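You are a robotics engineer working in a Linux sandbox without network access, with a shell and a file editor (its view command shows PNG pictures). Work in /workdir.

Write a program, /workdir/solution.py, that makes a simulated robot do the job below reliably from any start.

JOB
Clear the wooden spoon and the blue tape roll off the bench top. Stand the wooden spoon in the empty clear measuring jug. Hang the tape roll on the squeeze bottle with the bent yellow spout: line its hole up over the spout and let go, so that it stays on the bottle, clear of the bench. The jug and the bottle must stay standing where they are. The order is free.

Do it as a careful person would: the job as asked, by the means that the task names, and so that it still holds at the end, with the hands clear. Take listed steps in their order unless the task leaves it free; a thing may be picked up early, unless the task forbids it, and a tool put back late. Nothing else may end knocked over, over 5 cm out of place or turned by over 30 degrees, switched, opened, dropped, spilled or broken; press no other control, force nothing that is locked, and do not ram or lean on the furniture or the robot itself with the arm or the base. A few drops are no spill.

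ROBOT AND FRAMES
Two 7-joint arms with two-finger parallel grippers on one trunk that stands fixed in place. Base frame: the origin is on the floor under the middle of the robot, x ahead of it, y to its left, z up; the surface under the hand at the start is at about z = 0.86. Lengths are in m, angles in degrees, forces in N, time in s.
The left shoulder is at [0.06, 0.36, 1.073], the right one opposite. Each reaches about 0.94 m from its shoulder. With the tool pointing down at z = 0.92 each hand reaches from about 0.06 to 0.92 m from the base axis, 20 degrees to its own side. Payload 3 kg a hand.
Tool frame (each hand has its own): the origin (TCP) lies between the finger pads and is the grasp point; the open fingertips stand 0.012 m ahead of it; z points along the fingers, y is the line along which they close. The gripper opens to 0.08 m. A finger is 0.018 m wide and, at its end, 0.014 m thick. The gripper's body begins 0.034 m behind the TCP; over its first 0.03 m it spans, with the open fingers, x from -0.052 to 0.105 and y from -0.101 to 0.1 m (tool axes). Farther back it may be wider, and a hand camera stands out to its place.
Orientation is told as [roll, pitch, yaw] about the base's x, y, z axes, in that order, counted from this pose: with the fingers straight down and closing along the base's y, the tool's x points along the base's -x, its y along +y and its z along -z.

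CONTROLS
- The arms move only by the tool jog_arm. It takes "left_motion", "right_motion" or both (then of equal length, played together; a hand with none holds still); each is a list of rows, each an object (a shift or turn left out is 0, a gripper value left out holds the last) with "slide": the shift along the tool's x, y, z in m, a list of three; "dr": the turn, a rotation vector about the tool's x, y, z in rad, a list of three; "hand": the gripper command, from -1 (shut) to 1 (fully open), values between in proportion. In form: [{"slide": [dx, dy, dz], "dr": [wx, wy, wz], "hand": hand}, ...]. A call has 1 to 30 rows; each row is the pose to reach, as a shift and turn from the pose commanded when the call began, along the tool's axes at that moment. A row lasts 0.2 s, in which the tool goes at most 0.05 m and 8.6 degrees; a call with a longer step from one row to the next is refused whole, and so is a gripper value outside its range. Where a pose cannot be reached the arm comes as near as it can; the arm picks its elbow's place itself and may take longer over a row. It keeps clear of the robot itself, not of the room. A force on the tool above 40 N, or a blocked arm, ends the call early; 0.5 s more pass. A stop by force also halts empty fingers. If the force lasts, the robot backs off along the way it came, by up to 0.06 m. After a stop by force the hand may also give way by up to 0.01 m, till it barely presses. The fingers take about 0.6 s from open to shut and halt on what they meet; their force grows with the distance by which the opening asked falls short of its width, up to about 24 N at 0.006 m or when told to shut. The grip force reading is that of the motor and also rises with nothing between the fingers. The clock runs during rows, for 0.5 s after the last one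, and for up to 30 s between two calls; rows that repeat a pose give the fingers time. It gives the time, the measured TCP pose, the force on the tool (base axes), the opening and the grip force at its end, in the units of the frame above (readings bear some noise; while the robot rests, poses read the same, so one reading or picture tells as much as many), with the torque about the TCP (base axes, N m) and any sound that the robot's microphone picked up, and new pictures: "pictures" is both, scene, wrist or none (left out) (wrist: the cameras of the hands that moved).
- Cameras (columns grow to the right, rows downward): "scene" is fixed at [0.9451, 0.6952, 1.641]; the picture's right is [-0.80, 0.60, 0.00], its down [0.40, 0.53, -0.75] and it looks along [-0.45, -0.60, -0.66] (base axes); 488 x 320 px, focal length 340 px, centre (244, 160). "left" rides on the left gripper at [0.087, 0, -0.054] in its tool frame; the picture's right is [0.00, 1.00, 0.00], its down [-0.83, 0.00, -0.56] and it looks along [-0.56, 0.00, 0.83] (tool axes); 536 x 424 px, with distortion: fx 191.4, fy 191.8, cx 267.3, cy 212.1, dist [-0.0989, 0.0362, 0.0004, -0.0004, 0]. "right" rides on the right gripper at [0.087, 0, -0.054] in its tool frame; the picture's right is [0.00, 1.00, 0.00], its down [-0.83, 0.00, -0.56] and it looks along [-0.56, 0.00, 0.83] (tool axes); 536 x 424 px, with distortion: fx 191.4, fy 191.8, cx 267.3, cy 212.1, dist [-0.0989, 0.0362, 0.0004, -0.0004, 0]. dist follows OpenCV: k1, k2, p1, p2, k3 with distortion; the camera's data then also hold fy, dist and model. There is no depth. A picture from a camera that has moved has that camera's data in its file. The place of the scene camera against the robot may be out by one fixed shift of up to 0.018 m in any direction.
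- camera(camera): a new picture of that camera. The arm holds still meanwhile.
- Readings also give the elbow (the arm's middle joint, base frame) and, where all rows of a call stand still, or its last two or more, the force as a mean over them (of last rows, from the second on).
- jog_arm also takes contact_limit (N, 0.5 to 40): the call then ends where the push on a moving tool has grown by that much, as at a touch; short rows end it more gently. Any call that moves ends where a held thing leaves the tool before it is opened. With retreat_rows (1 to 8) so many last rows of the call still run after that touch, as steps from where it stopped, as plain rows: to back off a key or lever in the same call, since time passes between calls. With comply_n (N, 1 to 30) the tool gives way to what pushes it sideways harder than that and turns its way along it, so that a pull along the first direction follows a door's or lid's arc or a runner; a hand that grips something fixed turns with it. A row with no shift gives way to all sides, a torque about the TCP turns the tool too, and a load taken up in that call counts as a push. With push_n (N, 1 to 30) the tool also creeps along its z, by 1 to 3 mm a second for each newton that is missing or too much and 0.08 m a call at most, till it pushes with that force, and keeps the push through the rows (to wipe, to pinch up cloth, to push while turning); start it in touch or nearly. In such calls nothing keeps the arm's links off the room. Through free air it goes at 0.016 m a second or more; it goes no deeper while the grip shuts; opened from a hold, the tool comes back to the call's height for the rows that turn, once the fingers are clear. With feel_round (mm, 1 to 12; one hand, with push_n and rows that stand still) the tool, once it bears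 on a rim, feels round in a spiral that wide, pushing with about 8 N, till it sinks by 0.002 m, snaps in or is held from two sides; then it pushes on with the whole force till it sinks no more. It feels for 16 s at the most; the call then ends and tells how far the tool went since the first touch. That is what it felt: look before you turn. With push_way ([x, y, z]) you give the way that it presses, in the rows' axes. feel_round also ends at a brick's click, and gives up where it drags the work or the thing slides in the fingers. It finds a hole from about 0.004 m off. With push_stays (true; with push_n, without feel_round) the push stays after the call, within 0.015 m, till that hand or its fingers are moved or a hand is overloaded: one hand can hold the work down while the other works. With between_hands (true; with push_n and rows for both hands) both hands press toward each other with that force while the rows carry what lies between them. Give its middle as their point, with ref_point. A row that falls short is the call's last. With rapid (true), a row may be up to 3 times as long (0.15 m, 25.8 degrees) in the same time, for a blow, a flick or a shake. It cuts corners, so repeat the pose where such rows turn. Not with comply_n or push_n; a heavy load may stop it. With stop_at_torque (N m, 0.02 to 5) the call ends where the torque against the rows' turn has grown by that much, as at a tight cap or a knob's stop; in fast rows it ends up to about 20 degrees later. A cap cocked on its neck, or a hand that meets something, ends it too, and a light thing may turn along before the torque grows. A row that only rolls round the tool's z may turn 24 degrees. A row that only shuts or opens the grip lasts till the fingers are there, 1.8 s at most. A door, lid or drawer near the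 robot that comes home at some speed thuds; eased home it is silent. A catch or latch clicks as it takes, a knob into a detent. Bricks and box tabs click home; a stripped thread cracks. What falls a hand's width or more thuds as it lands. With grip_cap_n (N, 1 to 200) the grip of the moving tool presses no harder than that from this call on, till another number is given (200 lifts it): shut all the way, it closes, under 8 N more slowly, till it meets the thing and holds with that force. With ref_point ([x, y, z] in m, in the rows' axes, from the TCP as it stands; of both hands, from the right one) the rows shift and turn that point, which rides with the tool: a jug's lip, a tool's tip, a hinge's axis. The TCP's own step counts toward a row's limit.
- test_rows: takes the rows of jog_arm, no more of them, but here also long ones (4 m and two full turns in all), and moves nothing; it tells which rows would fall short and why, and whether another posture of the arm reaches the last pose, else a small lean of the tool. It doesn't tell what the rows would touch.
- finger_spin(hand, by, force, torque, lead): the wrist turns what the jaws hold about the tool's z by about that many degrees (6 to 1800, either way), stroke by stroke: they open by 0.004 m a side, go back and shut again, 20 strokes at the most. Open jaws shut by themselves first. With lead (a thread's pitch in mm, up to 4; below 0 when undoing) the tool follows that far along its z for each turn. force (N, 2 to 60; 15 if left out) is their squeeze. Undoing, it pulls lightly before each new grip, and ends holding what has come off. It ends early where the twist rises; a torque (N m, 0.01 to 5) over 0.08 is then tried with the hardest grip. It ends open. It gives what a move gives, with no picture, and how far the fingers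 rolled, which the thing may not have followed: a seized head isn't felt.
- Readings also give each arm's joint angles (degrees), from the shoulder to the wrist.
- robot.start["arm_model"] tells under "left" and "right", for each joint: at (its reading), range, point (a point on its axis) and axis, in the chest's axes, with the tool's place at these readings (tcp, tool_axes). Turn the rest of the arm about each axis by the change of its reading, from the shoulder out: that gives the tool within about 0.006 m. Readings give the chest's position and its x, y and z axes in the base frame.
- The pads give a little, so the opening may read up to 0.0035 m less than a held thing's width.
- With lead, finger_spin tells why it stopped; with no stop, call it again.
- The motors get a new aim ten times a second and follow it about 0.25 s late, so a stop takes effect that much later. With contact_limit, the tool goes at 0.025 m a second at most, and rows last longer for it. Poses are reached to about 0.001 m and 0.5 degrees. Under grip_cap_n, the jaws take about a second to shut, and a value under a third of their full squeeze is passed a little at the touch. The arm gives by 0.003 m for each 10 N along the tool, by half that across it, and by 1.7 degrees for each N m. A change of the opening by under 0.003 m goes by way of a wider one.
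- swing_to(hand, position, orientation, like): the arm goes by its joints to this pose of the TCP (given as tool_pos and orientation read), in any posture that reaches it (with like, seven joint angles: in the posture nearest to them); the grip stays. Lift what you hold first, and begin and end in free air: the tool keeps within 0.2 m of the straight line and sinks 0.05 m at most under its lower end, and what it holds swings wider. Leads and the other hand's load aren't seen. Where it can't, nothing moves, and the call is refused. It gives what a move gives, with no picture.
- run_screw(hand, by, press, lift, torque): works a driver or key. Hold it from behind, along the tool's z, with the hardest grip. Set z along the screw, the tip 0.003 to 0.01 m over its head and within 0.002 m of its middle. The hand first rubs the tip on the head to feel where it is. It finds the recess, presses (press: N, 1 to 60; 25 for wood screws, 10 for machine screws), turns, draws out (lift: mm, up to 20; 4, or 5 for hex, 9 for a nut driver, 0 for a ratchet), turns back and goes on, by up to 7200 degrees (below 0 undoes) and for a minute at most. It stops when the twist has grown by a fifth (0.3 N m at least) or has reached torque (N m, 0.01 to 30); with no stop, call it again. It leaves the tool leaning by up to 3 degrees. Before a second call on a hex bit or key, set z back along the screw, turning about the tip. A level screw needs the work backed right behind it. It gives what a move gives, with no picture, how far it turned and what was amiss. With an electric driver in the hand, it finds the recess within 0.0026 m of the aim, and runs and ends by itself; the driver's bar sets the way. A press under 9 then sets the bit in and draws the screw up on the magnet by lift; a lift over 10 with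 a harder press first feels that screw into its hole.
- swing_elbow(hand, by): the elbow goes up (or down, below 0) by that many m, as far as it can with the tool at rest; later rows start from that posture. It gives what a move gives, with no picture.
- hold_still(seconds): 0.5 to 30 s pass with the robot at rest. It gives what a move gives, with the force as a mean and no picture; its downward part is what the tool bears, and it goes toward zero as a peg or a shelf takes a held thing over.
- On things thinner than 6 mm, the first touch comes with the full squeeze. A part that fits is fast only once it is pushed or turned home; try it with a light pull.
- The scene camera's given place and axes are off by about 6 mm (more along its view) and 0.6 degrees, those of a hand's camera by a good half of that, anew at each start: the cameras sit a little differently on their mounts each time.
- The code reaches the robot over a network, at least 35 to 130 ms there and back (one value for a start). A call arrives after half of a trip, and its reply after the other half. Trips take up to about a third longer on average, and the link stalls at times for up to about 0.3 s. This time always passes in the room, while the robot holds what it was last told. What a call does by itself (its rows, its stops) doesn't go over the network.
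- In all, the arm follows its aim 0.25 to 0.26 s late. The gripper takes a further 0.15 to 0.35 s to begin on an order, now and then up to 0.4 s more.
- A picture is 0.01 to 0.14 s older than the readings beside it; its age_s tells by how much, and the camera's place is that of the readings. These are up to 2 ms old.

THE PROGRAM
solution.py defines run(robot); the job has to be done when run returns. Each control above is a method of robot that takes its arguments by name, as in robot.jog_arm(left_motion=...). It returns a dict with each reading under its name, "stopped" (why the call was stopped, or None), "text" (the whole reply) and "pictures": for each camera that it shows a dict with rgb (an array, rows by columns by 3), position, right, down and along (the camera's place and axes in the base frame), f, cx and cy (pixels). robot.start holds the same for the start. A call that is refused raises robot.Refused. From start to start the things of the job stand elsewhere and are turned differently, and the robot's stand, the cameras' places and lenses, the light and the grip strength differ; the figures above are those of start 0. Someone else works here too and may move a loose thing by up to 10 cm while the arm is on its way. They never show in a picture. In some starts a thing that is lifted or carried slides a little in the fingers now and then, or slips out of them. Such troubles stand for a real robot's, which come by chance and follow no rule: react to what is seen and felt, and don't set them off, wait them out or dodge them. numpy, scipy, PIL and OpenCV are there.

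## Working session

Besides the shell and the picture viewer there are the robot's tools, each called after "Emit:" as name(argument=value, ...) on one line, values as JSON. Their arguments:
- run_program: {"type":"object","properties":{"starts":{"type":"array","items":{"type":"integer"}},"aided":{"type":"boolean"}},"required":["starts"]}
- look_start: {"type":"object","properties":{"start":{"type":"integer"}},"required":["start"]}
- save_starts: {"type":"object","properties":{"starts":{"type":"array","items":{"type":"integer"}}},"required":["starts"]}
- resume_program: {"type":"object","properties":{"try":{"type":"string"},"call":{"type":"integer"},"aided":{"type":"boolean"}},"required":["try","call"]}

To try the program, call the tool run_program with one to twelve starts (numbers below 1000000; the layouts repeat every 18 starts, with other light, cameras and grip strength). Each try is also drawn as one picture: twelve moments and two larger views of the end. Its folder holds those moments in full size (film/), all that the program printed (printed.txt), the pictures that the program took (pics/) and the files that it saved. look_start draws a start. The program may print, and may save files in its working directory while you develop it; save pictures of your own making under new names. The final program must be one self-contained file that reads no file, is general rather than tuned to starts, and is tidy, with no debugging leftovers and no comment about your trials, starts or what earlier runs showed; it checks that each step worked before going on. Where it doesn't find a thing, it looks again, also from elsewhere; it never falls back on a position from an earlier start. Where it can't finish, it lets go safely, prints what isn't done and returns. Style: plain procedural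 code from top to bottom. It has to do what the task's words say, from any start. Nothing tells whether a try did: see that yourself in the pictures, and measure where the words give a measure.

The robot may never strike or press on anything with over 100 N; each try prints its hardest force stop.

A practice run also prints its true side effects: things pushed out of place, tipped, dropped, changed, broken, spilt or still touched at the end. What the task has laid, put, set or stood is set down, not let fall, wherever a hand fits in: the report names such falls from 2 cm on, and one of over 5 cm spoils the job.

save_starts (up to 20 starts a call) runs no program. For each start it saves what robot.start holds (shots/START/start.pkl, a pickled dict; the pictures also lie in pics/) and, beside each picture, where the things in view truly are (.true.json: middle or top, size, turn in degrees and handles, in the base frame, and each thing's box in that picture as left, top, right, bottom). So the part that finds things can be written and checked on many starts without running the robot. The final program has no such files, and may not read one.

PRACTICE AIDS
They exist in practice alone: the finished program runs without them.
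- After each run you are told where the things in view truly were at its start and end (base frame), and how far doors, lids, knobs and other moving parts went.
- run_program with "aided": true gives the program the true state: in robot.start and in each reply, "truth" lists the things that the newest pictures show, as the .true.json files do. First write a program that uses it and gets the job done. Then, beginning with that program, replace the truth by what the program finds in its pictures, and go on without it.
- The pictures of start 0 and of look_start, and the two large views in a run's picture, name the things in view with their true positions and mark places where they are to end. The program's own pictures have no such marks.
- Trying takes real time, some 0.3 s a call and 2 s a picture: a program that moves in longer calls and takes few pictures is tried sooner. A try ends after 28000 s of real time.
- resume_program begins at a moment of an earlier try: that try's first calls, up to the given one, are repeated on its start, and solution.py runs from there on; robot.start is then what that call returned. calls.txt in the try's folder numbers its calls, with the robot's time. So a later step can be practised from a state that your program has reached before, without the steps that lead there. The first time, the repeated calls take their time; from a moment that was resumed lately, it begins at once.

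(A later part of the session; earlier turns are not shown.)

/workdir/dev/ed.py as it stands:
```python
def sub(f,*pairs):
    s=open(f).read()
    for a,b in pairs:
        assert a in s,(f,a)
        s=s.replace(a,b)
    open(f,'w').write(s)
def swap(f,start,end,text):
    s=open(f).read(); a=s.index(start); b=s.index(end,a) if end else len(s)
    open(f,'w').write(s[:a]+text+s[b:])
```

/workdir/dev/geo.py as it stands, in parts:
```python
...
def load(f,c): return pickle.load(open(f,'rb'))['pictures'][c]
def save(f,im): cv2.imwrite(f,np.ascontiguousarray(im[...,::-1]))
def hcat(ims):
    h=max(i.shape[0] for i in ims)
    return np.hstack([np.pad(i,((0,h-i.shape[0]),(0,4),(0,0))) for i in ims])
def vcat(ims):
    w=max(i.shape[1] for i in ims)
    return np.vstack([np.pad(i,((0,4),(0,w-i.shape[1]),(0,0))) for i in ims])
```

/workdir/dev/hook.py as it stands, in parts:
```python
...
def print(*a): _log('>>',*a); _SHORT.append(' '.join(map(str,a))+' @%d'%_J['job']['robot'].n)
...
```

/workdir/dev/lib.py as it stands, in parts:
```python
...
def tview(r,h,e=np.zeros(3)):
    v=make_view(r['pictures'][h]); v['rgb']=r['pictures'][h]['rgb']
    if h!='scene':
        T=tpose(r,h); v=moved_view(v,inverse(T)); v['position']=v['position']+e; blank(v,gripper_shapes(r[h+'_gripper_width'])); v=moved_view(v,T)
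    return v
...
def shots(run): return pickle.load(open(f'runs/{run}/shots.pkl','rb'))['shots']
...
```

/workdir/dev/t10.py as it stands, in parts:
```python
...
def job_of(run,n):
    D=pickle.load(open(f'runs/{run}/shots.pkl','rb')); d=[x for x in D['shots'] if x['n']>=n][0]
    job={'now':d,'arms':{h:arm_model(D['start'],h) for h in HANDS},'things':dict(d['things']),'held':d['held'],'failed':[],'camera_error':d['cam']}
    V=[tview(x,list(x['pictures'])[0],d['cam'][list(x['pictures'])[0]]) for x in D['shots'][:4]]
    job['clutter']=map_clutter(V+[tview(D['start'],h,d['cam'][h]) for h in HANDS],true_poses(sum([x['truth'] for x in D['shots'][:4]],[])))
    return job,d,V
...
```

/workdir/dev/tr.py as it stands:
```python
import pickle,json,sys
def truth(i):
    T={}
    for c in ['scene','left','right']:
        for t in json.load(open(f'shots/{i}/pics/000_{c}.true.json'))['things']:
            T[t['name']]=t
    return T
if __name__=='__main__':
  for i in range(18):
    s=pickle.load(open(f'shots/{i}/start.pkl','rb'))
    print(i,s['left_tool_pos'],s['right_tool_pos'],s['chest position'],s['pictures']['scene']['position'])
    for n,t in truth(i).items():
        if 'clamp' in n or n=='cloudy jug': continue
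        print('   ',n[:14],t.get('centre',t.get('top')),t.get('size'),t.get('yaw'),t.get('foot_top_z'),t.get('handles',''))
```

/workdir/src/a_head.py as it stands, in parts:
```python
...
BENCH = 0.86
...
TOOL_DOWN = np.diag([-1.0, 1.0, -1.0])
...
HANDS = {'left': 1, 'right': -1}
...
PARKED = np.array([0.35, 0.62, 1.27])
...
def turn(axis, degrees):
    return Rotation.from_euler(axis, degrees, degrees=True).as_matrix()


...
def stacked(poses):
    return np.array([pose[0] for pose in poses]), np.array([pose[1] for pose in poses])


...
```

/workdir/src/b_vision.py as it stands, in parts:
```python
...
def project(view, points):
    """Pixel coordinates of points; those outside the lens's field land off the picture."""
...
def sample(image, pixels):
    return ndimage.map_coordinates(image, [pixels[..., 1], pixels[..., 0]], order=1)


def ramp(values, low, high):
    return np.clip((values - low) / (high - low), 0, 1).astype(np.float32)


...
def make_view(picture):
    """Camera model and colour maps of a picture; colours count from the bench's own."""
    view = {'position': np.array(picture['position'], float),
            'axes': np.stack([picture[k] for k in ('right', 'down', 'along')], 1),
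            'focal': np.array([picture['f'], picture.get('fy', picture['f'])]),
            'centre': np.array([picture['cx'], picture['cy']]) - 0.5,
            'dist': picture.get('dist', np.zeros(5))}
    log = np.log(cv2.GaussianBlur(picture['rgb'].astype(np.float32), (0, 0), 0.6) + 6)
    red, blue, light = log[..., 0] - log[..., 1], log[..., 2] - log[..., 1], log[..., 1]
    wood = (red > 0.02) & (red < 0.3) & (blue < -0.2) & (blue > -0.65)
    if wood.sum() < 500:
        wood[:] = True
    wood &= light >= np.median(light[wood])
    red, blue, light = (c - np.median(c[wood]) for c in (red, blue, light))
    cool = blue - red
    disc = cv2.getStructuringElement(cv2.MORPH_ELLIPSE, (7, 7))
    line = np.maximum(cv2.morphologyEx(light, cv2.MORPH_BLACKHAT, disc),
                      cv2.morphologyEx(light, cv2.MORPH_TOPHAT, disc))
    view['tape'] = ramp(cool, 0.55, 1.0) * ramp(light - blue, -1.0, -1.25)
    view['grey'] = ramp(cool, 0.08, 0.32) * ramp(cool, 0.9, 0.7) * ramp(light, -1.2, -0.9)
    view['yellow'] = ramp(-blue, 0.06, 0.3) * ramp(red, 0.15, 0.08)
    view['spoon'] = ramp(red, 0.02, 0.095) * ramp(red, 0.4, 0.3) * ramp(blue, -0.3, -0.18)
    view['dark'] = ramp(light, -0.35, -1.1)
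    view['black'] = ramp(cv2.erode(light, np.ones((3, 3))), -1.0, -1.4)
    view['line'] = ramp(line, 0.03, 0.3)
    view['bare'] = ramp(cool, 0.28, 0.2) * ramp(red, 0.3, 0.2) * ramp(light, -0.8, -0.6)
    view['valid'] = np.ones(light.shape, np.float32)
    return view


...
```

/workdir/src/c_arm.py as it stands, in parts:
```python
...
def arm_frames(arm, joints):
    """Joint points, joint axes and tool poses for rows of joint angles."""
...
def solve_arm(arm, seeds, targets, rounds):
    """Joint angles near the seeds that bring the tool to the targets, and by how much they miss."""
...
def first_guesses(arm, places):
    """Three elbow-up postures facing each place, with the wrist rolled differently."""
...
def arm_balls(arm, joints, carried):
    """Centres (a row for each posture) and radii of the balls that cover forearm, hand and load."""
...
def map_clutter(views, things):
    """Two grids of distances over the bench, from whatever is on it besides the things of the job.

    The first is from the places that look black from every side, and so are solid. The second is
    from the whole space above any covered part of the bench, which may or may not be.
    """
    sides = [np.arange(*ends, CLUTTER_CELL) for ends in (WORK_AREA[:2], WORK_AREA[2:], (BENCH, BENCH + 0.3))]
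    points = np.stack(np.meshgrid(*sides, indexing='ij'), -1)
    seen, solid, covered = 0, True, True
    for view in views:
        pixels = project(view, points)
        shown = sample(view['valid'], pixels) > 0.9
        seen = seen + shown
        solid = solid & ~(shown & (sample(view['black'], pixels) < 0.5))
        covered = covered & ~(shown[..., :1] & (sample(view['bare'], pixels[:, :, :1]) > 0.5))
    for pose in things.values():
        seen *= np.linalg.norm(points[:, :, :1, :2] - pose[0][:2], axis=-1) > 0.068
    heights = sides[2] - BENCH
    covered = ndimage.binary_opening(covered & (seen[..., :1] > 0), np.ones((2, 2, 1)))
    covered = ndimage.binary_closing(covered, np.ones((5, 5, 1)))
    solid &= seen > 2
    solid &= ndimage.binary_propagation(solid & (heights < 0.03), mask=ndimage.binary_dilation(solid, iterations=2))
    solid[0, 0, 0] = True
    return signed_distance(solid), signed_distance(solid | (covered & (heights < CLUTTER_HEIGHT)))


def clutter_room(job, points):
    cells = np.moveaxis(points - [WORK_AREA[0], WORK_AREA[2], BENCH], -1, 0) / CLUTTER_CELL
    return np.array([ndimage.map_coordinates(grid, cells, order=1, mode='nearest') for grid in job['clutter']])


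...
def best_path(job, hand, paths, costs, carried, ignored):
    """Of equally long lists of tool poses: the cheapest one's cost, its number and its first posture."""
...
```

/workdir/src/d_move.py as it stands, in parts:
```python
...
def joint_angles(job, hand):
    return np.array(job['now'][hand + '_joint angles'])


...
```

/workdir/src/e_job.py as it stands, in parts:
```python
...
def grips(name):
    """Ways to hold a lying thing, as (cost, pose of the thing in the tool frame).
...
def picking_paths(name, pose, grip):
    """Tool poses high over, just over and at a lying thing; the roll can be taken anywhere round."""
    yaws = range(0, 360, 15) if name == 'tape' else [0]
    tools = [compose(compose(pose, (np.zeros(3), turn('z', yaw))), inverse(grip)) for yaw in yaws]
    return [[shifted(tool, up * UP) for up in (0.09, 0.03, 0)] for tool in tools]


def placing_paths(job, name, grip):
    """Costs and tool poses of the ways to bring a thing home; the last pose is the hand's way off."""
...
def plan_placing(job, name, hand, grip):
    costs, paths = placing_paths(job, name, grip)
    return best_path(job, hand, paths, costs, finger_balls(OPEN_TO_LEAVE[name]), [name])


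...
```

View /workdir/runs/017_start16/film/07_126s.png

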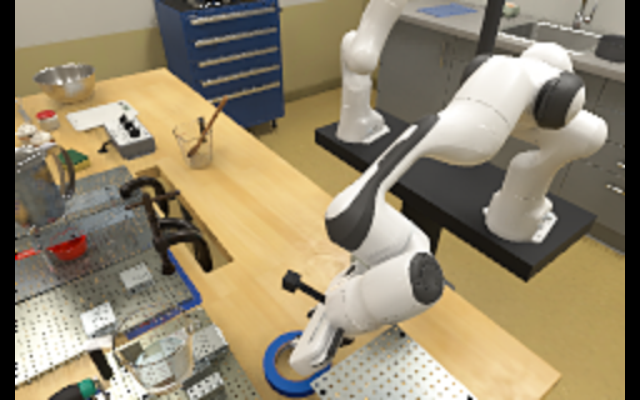

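```bash
cd /workdir && cat dev/t10.py dev/t16.py; python3 - <<'E'
import pickle
D=pickle.load(open('runs/017_start16/shots.pkl','rb'))
for d in D['shots']:
    if 60<d['n']<104: print(d['n'],d['left_joint angles'],d['left_elbow'])
E
```

```text
from lib import *
def job_of(run,n):
    D=pickle.load(open(f'runs/{run}/shots.pkl','rb')); d=[x for x in D['shots'] if x['n']>=n][0]
    job={'now':d,'arms':{h:arm_model(D['start'],h) for h in HANDS},'things':dict(d['things']),'held':d['held'],'failed':[],'camera_error':d['cam']}
    V=[tview(x,list(x['pictures'])[0],d['cam'][list(x['pictures'])[0]]) for x in D['shots'][:4]]
    job['clutter']=map_clutter(V+[tview(D['start'],h,d['cam'][h]) for h in HANDS],true_poses(sum([x['truth'] for x in D['shots'][:4]],[])))
    return job,d,V
def ring_gap(pose,pts):
    L=placed(inverse(pose),pts[:,:3]); r=np.hypot(L[:,0],L[:,1])
    a=np.maximum(TAPE_CORE-r,r-TAPE_OUTER); b=np.abs(L[:,2])-TAPE_HALF
    g=np.hypot(np.maximum(a,0),np.maximum(b,0))+np.minimum(np.maximum(a,b),0)-pts[:,3]
    return g.min(),pts[g.argmin()]
def bottle_pts():
    sp=np.array([np.interp(np.arange(0,7.01,.1),range(len(SPOUT)),c) for c in SPOUT.T]).T
    return np.vstack([balls(np.insert(sp[:,:2],1,0,axis=1),sp[:,2])]+[balls(circle(r,z,60),0) for r,z in [(0.0212,z) for z in np.arange(.143,.1661,.002)]+[(0.037,0.103),(0.0345,0.116),(0.029,0.129)]])
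if __name__=='__main__':
    B=bottle_pts()
    for c,rows in THREADINGS:
        R=np.array(rows,float); out=[]
        for a,b in zip(R,R[1:]):
            g=min((ring_gap(tape_on_bottle(*(a+(b-a)*t)),B) for t in np.linspace(0,1,8)),key=lambda x:x[0]); out.append('%.1f@%d'%(1000*g[0],1000*g[1][0]))
        print(c,out)
    for run,n in (('015_start7',56),('015_start7',85),('015_start6',56),('015_start6',83),('015_start6',112),('015_start1',100)):
        job,d,V=job_of(run,n); H=job['held']; h=H['hand']; arm=job['arms'][h]
        style=min(range(12),key=lambda s:apart(grips('tape')[s][1],H['pose'])[1]+1000*apart(grips('tape')[s][1],H['pose'])[0])
        print(run,n,'style',style)
        for g in (grips('tape')[style][1],H['pose']):
            costs,paths=placing_paths(job,'tape',g); o=[]
            for p in paths:
                q=first_guesses(arm,p[0][0][None]); M=[];Q=[]
                for k,T in enumerate(p):
                    q,m=solve_arm(arm,q,stacked([T]*3),40); M.append(m); Q.append(q)
                b=np.max(M,0).argmin(); Q=np.array(Q)[:,b]
                c,gap=crowding(job,h,Q,np.zeros((0,4)),['tape'])
                o.append('miss %4.1f@%d gap %4.1f@%d c%.1f'%(1000*np.max(M,0)[b],np.array(M)[:,b].argmax(),1000*gap.min(),gap.argmin(),c.max()))
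            print('   ',' | '.join(o))
from t11 import *
def rgbplan(v,z,area,cell):
    xs, ys = np.arange(area[0], area[1], cell), np.arange(area[2], area[3], cell)
    P=np.stack(np.meshgrid(xs,ys,[z],indexing='ij'),-1)[:,:,0]; px=project(v,P)
    return (np.stack([sample(v['rgb'][...,k].astype(float),px) for k in range(3)],-1)*(0.3+0.7*sample(v['valid'],px))[...,None]).astype(np.uint8)
rows=[]; area=(0.6,1.05,0.3,0.75)
for run in sys.argv[1:]:
    job,d,V=job_of(run,18); st=pickle.load(open(f'runs/{run}/shots.pkl','rb'))['start']; v0=tview(st,'left',d['cam']['left'])
    D,F=job['clutter']; H=((D<0)*np.arange(D.shape[2])*CLUTTER_CELL).max(2); H[(H==0)&(F[...,1]<0)]=-1
    rows.append(hcat([rgbplan(V[1],BENCH,area,0.0015),colour(H[50:,175:],4)]+[rgbplan(v,BENCH+.215,area,0.0015) for v in (V[1],V[0],v0)]))
save('pics/st2.png',vcat(rows))
62 [-7.5, 38.6, -2.0, 83.9, 51.6, 53.5, 80.5] [0.3167, 0.3942, 1.2686]
64 [-7.9, 44.5, -0.7, 82.2, 53.5, 50.1, 76.9] [0.3356, 0.4015, 1.2412]
70 [-2.8, 39.9, -6.6, 80.0, 42.4, 54.8, 89.1] [0.3252, 0.3791, 1.2635]
72 [-3.4, 44.7, -5.1, 80.6, 44.6, 50.2, 85.3] [0.3404, 0.381, 1.2366]
76 [-3.0, 40.1, -6.2, 79.9, 42.2, 54.8, 89.2] [0.328, 0.3844, 1.2626]
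81 [4.1, -9.1, -1.6, 121.0, -10.3, 56.5, -168.2] [0.093, 0.3599, 1.3987]
83 [5.4, 8.5, -0.7, 100.1, 1.6, 63.4, -188.6] [0.1862, 0.3504, 1.3725]
85 [6.9, 47.7, -0.7, 40.3, -3.5, 118.9, -187.8] [0.3465, 0.327, 1.2246]
89 [7.8, 12.0, -3.0, 94.1, 0.4, 71.2, -188.3] [0.202, 0.3406, 1.3662]
91 [5.3, 3.3, -7.0, 104.1, -7.4, 68.8, -173.5] [0.1612, 0.3601, 1.3846]
93 [9.9, 14.6, -3.0, 91.6, -8.0, 71.6, -163.8] [0.2177, 0.3363, 1.3578]
95 [10.0, 32.1, -2.7, 68.0, -8.2, 95.3, -167.2] [0.297, 0.3221, 1.2995]
97 [10.1, 43.3, -2.7, 55.1, -9.0, 109.1, -168.7] [0.3325, 0.3164, 1.2448]
99 [9.5, 28.7, -1.9, 80.1, -8.8, 93.2, -166.4] [0.2812, 0.327, 1.3104]
101 [8.5, 15.8, -1.6, 103.0, -9.0, 62.6, -162.6] [0.2232, 0.3369, 1.3548]
```

```bash
cd /workdir && cat dev/t11.py && cat > dev/t17.py <<'E'
from t10 import *
run,n,name=sys.argv[1],int(sys.argv[2]),sys.argv[3]
job,d,V=job_of(run,n)
for h in HANDS:
    arm=job['arms'][h]; p=(PARKED*[1,HANDS[h],1],TOOL_DOWN)
    q,m=solve_arm(arm,first_guesses(arm,p[0][None])[1:2],stacked([p]),40); job['now'][h+'_joint angles']=q[0]
for hand in HANDS:
  for style,(cost,grip) in enumerate(grips(name)):
    paths=picking_paths(name,job['things'][name],grip)
    more,number,q=best_path(job,hand,paths,np.zeros(len(paths)),np.zeros((0,4)),[name])
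    if number is None: continue
    T=paths[number][-1]; qq=solve_arm(job['arms'][hand],q[None],stacked([T]),20)[0]
    c,r=arm_balls(job['arms'][hand],qq,np.zeros((0,4))); room=clutter_room(job,c)-r
    c2,k,q2=plan_placing(job,name,hand,grip)
    print(hand,style,cost,'pick %.1f'%more,number,q.round(),'black %.3f doubt %.3f'%(room[0].min(),room[1].min()),c[0,room[1][0].argmin()],'place %.1f'%c2,k)
E
OMP_NUM_THREADS=1 python3 dev/t17.py 017_start16 62 tape; python3 dev/t16.py 017_start16 017_start7 017_start15
```

```text
from t10 import *
def stereo(a,b,cell=0.002):
    area=(0.3,1.05,min(a['position'][1],b['position'][1])-0.6,max(a['position'][1],b['position'][1])+0.6)
    if a['position'][1]>b['position'][1]: a,b=b,a
    ims=[np.clip(128+50*plan_view([v],'light',BENCH,area,cell),0,255).astype(np.uint8) for v in (a,b)]
    m=cv2.StereoSGBM_create(-8,128,5,P1=200,P2=1600,disp12MaxDiff=1,uniquenessRatio=12,speckleWindowSize=60,speckleRange=2,mode=cv2.STEREO_SGBM_MODE_HH)
    d=m.compute(*ims)/16
    i,j=np.nonzero(d>-8)
    foot=np.stack([area[0]+i*cell,area[2]+j*cell,np.full(len(i),BENCH)],1)
    s=d[i,j]*cell; share=s/(s+b['position'][1]-a['position'][1])
    P=foot+share[:,None]*(a['position']-foot)
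    ok=(sample(a['valid'],project(a,P))>.9)&(sample(b['valid'],project(b,P))>.9)
    return P[ok],ims,d
def addlight(v):
    l=np.log(cv2.GaussianBlur(v['rgb'].astype(np.float32),(0,0),0.6)+6)[...,1]; v['light']=l-np.median(l)
def raster(P,cell=0.005):
    H=np.full((150,300),-1.0); ij=np.round((P[:,:2]-WORK_AREA[::2])/cell).astype(int); ok=((ij>=0)&(ij<H.shape)).all(1)
    np.maximum.at(H,tuple(ij[ok].T),P[ok,2]-BENCH); return H
def colour(H,k=4):
    im=cv2.applyColorMap(np.clip(H/0.25*255,0,255).astype(np.uint8),cv2.COLORMAP_TURBO)[...,::-1].copy(); im[H<-.5]=128
    return cv2.resize(im,None,fx=k,fy=k,interpolation=cv2.INTER_NEAREST)
if __name__=='__main__':
    job,d,V=job_of('015_start1',18)
    for v in V: addlight(v); print(v['position'])
    t=time.time(); R=[stereo(V[a],V[b]) for a,b in ((0,2),(0,1),(2,3))]; print(time.time()-t)
    top=np.stack([plan_view(V,c,BENCH,WORK_AREA,0.00125) for c in ['light']*3],-1); top=np.clip(150*np.exp(top/1.2),0,255).astype(np.uint8)
    save('pics/st1.png',vcat([top[200:],colour(raster(R[0][0]))[200:],colour(raster(np.vstack([R[1][0],R[2][0]])))[200:]]))
left 0 0 pick 2.6 18 [  -7.   48.   -3.   62.   23.   75. -106.] black 0.313 doubt 0.012 [0.905 0.443 0.918] place 5.5 5
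left 1 0.5 pick 2.2 16 [  -7.   53.   -2.   51.    8.   81. -130.] black 0.294 doubt 0.015 [0.868 0.534 0.94 ] place 9.1 10
left 2 0 pick 2.5 18 [ -2.  48. -13.  62.  30.  76.  71.] black 0.267 doubt 0.012 [0.905 0.443 0.918] place 6.0 5
left 3 0.5 pick 1.8 16 [ -2.  54. -12.  51.  16.  81.  48.] black 0.291 doubt 0.015 [0.893 0.416 0.974] place 9.5 10
left 4 0.5 pick 2.9 20 [  1.  40. -12.  81.  46.  56.  87.] black 0.265 doubt 0.028 [0.891 0.453 0.922] place 4.4 2
left 5 2 pick 1.5 20 [-3. 39. -8. 83. 55. 56. 79.] black 0.281 doubt 0.026 [0.742 0.53  1.059] place 4.4 2
left 6 0 pick 6.2 8 [ 17.  67. -44.  36.  21.  93. 113.] black 0.179 doubt 0.014 [0.906 0.428 0.939] place 6.3 5
left 7 0.5 pick 10.5 0 [  4.  55. -22.  54.  21.  66. -15.] black 0.280 doubt -0.004 [0.865 0.556 0.925] place 10.7 10
left 8 0 pick 3.9 8 [  1.  62.   3.  36. -20.  93. -57.] black 0.206 doubt 0.014 [0.906 0.428 0.939] place 7.5 5
left 9 0.5 pick 3.7 9 [ -7.  57.  14.  45. -17.  85. -41.] black 0.237 doubt 0.012 [0.891 0.427 0.974] place 11.7 10
left 10 0.5 pick 2.6 7 [ 14.  57. -21.  50. -13.  84. -71.] black 0.176 doubt 0.021 [0.908 0.413 0.922] place 6.4 0
left 11 2 pick 2.8 7 [ 16.  64. -23.  41. -18.  91. -71.] black 0.148 doubt 0.025 [0.91  0.406 0.919] place 6.5 0
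```

View /workdir/pics/st2.png

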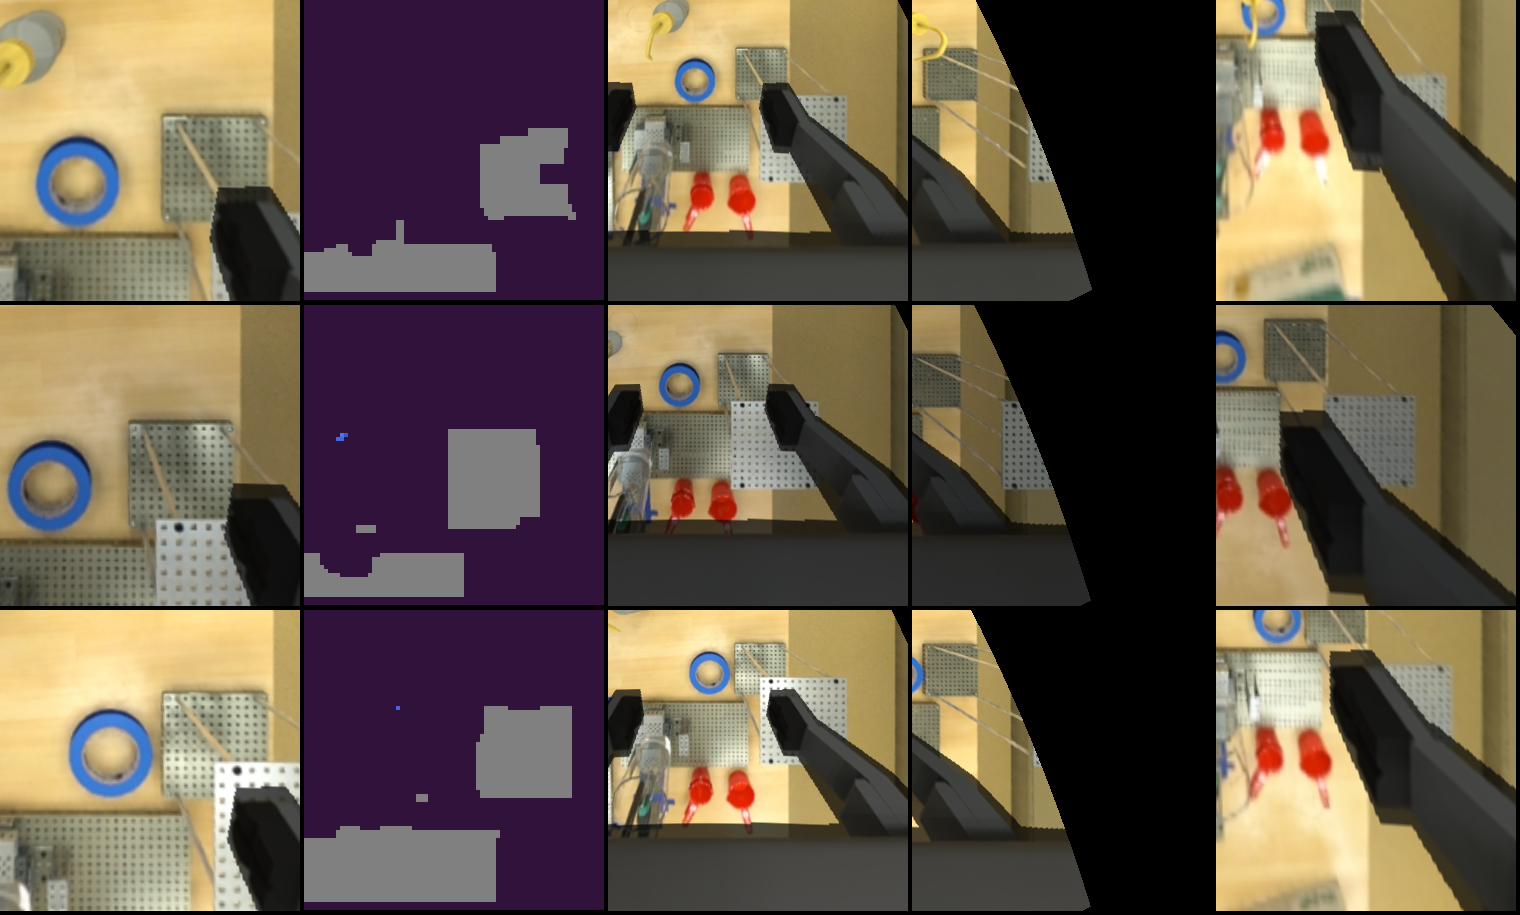

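```bash
cd /workdir && ls runs | tr '\n' ' '; cat > dev/t18.py <<'E'
from t11 import *
def rgbplan(v,z,area,cell):
    xs, ys = np.arange(area[0], area[1], cell), np.arange(area[2], area[3], cell)
    P=np.stack(np.meshgrid(xs,ys,[z],indexing='ij'),-1)[:,:,0]; px=project(v,P)
    return (np.stack([sample(v['rgb'][...,k].astype(float),px) for k in range(3)],-1)*(0.3+0.7*sample(v['valid'],px))[...,None]).astype(np.uint8),px
if __name__=='__main__':
  area=(0.6,1.05,0.3,0.75); rows=[]
  run=sys.argv[1]
  job,d,V=job_of(run,18); st=pickle.load(open(f'runs/{run}/shots.pkl','rb'))['start']; v0=tview(st,'left',d['cam']['left'])
  for v in (V[1],V[0],V[2],v0):
    im,px=rgbplan(v,BENCH,area,0.0015)
    g=lambda k:np.repeat((255*sample(v[k],px)).astype(np.uint8)[...,None],3,-1)
    rows.append(hcat([im,g('bare'),g('line'),g('dark')]))
  save('pics/st2.png',vcat(rows))
E
python3 dev/t18.py 017_start16
```

```text
002_start1 003_start0 004_start0 005_start4 006_start0 006_start12 006_start17 006_start4 007_start0 008_start0 009_start0 010_start0 010_start3 011_start19 011_start20 011_start22 011_start23 011_start25 011_start26 011_start28 011_start31 011_start33 011_start34 012_start5 013_start3 014_start0 014_start3 014_start4 015_start1 015_start2 015_start5 015_start6 015_start7 015_start8 016_start1 016_start13 016_start16 016_start7 016_start8 016_start9 017_start10 017_start11 017_start13 017_start15 017_start16 017_start7 
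```

View /workdir/pics/st2.png

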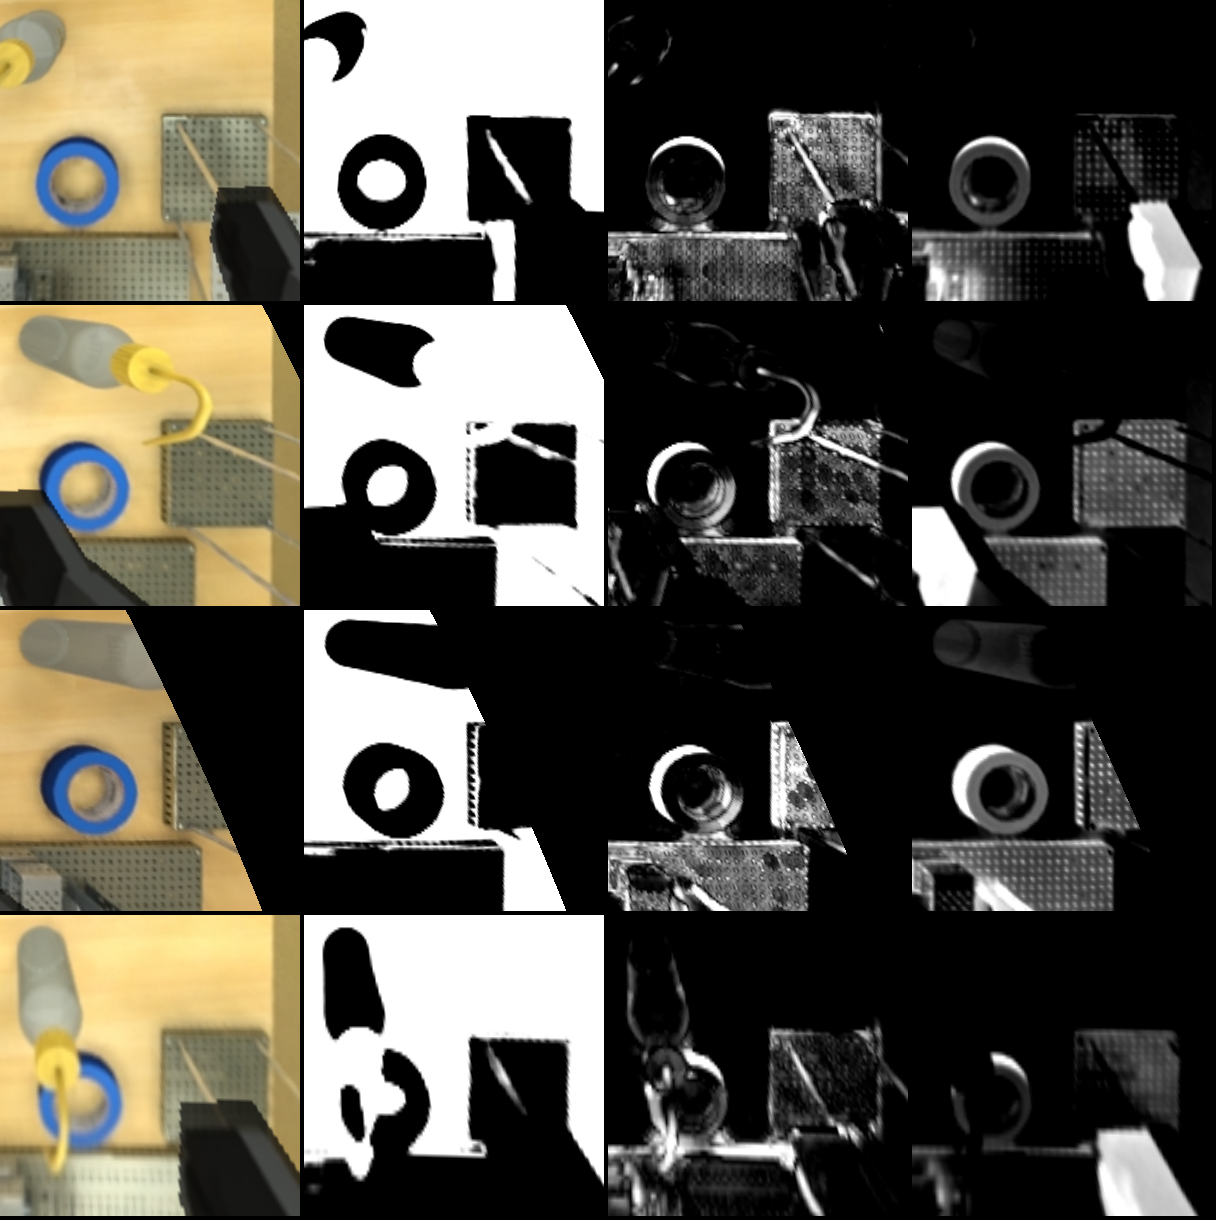

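```bash
cd /workdir && cat > /tmp/e7.py <<'E'
exec(open('dev/ed.py').read())
sub('src/b_vision.py',("""    view['valid'] = np.ones(light.shape, np.float32)
""","""    view['plain'] = cv2.erode(view['bare'] * (1 - view['yellow']), np.ones((3, 3)))
    view['plain'] *= ramp(cv2.blur(view['line'], (5, 5)), 0.3, 0.1)
    view['valid'] = np.ones(light.shape, np.float32)
"""))
sub('src/c_arm.py',("sample(view['bare'], pixels[:, :, :1])","sample(view['plain'], pixels[:, :, :1])"))
E
python3 /tmp/e7.py; cat > dev/t19.py <<'E'
from t18 import *
def one(run):
    job,d,V=job_of(run,18); D,F=job['clutter']; area=(0.45,1.05,-0.75,0.75)
    tot=0;w=0
    for v in V:
        im,px=rgbplan(v,BENCH,area,0.002); xs, ys = np.arange(area[0], area[1], .002), np.arange(area[2], area[3], .002)
        P=np.stack(np.meshgrid(xs,ys,[BENCH],indexing='ij'),-1)[:,:,0]
        k=sample(v['valid'],px)/np.linalg.norm(P-v['position'],axis=-1)**40; tot=tot+im*k[...,None]; w=w+k
    im=(tot/np.maximum(w,1e-9)[...,None]).astype(np.uint8)
    r=clutter_room(job,P+[0,0,.1])[1]; m=(r<0); e=m&~ndimage.binary_erosion(m); im[e]=(255,0,0)
    cv2.putText(im,run,(5,15),0,.5,(0,0,0)); return im
import multiprocessing as mp
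I=mp.Pool(2).map(one,sys.argv[1:])
save('pics/st2.png',vcat([hcat(I[k:k+2]) for k in range(0,len(I),2)]))
E
OMP_NUM_THREADS=1 python3 dev/t19.py 017_start16 017_start7 017_start15 016_start8 016_start1 017_start13 017_start10 017_start11
```

```text
(no output)
```

View /workdir/pics/st2.png

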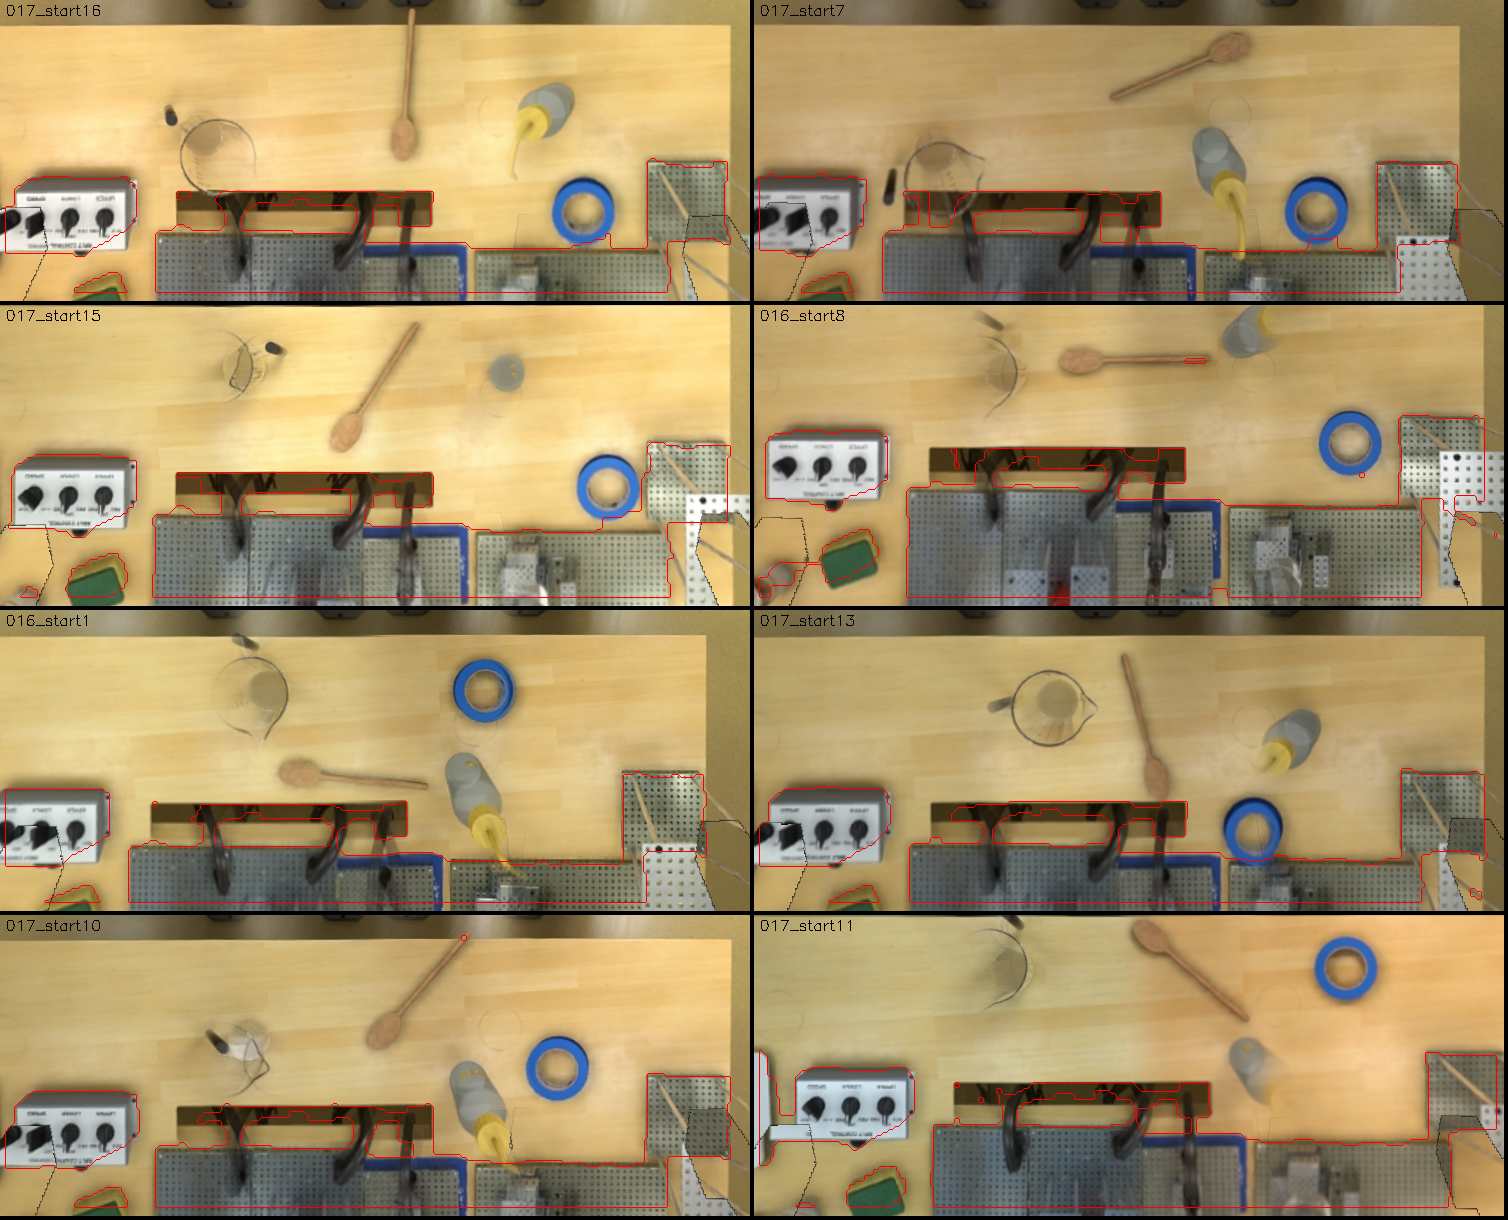

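```bash
cd /workdir && cat > dev/t20.py <<'E'
from t10 import *
job,d,V=job_of('017_start16',85); arm=job['arms']['left']; q=joint_angles(job,'left')[None]
print(q, arm_frames(arm,q)[2][0], d['left_tool_pos'])
T=(np.array([0.7103, 0.3003, 1.0827]),turn('xyz',[-0.5, -30.5, 166.9])@TOOL_DOWN)
import lib
lib.STRAIGHTEST_ELBOW=10
print(solve_arm(arm,q,stacked([T]),40))
path=placing_paths(job,'tape',job['held']['pose'])[1][0]
for lim in (10,36):
  lib.STRAIGHTEST_ELBOW=lim; qq=q
  for T in path:
    qq,m=solve_arm(arm,qq,stacked([T]),12); P=arm_frames(arm,qq)[0][0]; print(T[0],qq.round(1),m*1000,np.linalg.norm(P[4]-P[1]),np.linalg.norm(P[6]-P[1]))
job,d,V=job_of('017_start16',81)
print(plan_placing(job,'tape','left',job['held']['pose']))
E
python3 dev/t20.py
```

```text
[[   6.9   47.7   -0.7   40.3   -3.5  118.9 -187.8]] [[0.713 0.3   1.097]] [0.7123, 0.2993, 1.0966]
(array([[   7.091,   54.86 ,   -1.004,   29.869,   -3.83 ,  125.461, -188.329]]), array([0.]))
[0.692 0.305 1.135] [[   4.4   11.4    0.7   95.    -0.1   70.4 -187.8]] [0.02] 0.5966684673200008 0.64949405020055
[0.713 0.3   1.099] [[   6.3   47.3    0.5   40.7   -4.   118.6 -187.3]] [0.026] 0.7141737691642966 0.7093987607181456
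[0.712 0.3   1.07 ] [[   7.3   61.    -1.8   21.3   -3.6  130.8 -188.7]] [9.669] 0.7186072427672999 0.705431188245746
[0.697 0.304 1.059] [[   7.9   60.8   -3.8   23.8   -2.8  132.9 -189.4]] [5.994] 0.7191825735644893 0.6982331768888648
[0.679 0.308 1.059] [[   7.3   68.1   -3.7   10.    -3.1  140.6 -190. ]] [1.117] 0.711809194685023 0.6874859995790426
[0.668 0.31  1.057] [[   6.3   67.1   -2.3   10.    -1.9  136.2 -188.9]] [43.391] 0.7118091592604434 0.697929877447579
[0.666 0.311 1.052] [[   5.6   66.7   -1.4   10.    -0.9  131.5 -188.3]] [75.268] 0.7118091338564564 0.709396183894557
[0.666 0.31  1.046] [[   5.1   66.7   -0.8   10.    -0.4  128.  -188.2]] [96.053] 0.711809118213871 0.7177276595965333
[0.669 0.31  1.042] [[   4.9   66.9   -0.5   10.    -0.1  126.  -188.1]] [105.469] 0.7118091103593017 0.7226351246530452
[0.669 0.309 1.102] [[   5.    61.5   -0.4   10.    -0.1  128.1 -188.1]] [90.713] 0.7118091095263317 0.7175480715186501
[0.692 0.305 1.135] [[   4.4   11.4    0.7   95.    -0.1   70.4 -187.8]] [0.02] 0.5966684673200008 0.64949405020055
[0.713 0.3   1.099] [[   6.3   47.3    0.5   40.7   -4.   118.6 -187.3]] [0.026] 0.7141737691642966 0.7093987607181456
[0.712 0.3   1.07 ] [[   8.1   52.9   -3.3   36.    -2.5  123.5 -188.6]] [10.447] 0.7171064478155436 0.7053789716390038
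[0.697 0.304 1.059] [[   8.5   53.8   -4.4   36.    -2.4  127.6 -189.2]] [8.568] 0.7171065483702947 0.6955843976266676
[0.679 0.308 1.059] [[   8.7   48.9   -4.4   45.1   -2.6  124.5 -189.1]] [0.015] 0.7103011167732856 0.6864287743902346
[0.668 0.31  1.057] [[   8.9   28.7   -4.1   77.9   -1.7   98.1 -187.9]] [0.026] 0.649676591979163 0.6552888628920506
[0.666 0.311 1.052] [[   8.7   19.    -4.    93.7   -0.9   79.9 -187.8]] [0.001] 0.6011745000908241 0.6340733138478979
[0.666 0.31  1.046] [[   8.5   14.2   -3.9  102.6   -0.1   67.9 -188.1]] [0.026] 0.5689745840407822 0.6207052003077194
[0.669 0.31  1.042] [[   8.4   12.6   -3.9  106.4    0.4   61.8 -188.4]] [0.005] 0.5543047920864732 0.615679950822559
[0.669 0.309 1.102] [[   8.5   10.3   -3.9  100.5    0.2   69.9 -188.3]] [0.097] 0.5768597423126748 0.6259200080694671
(np.float64(3.809234349549887), np.int64(2), array([   7.92 ,    9.043,   -0.666,  101.811,  -10.753,   58.346, -163.316]))
```

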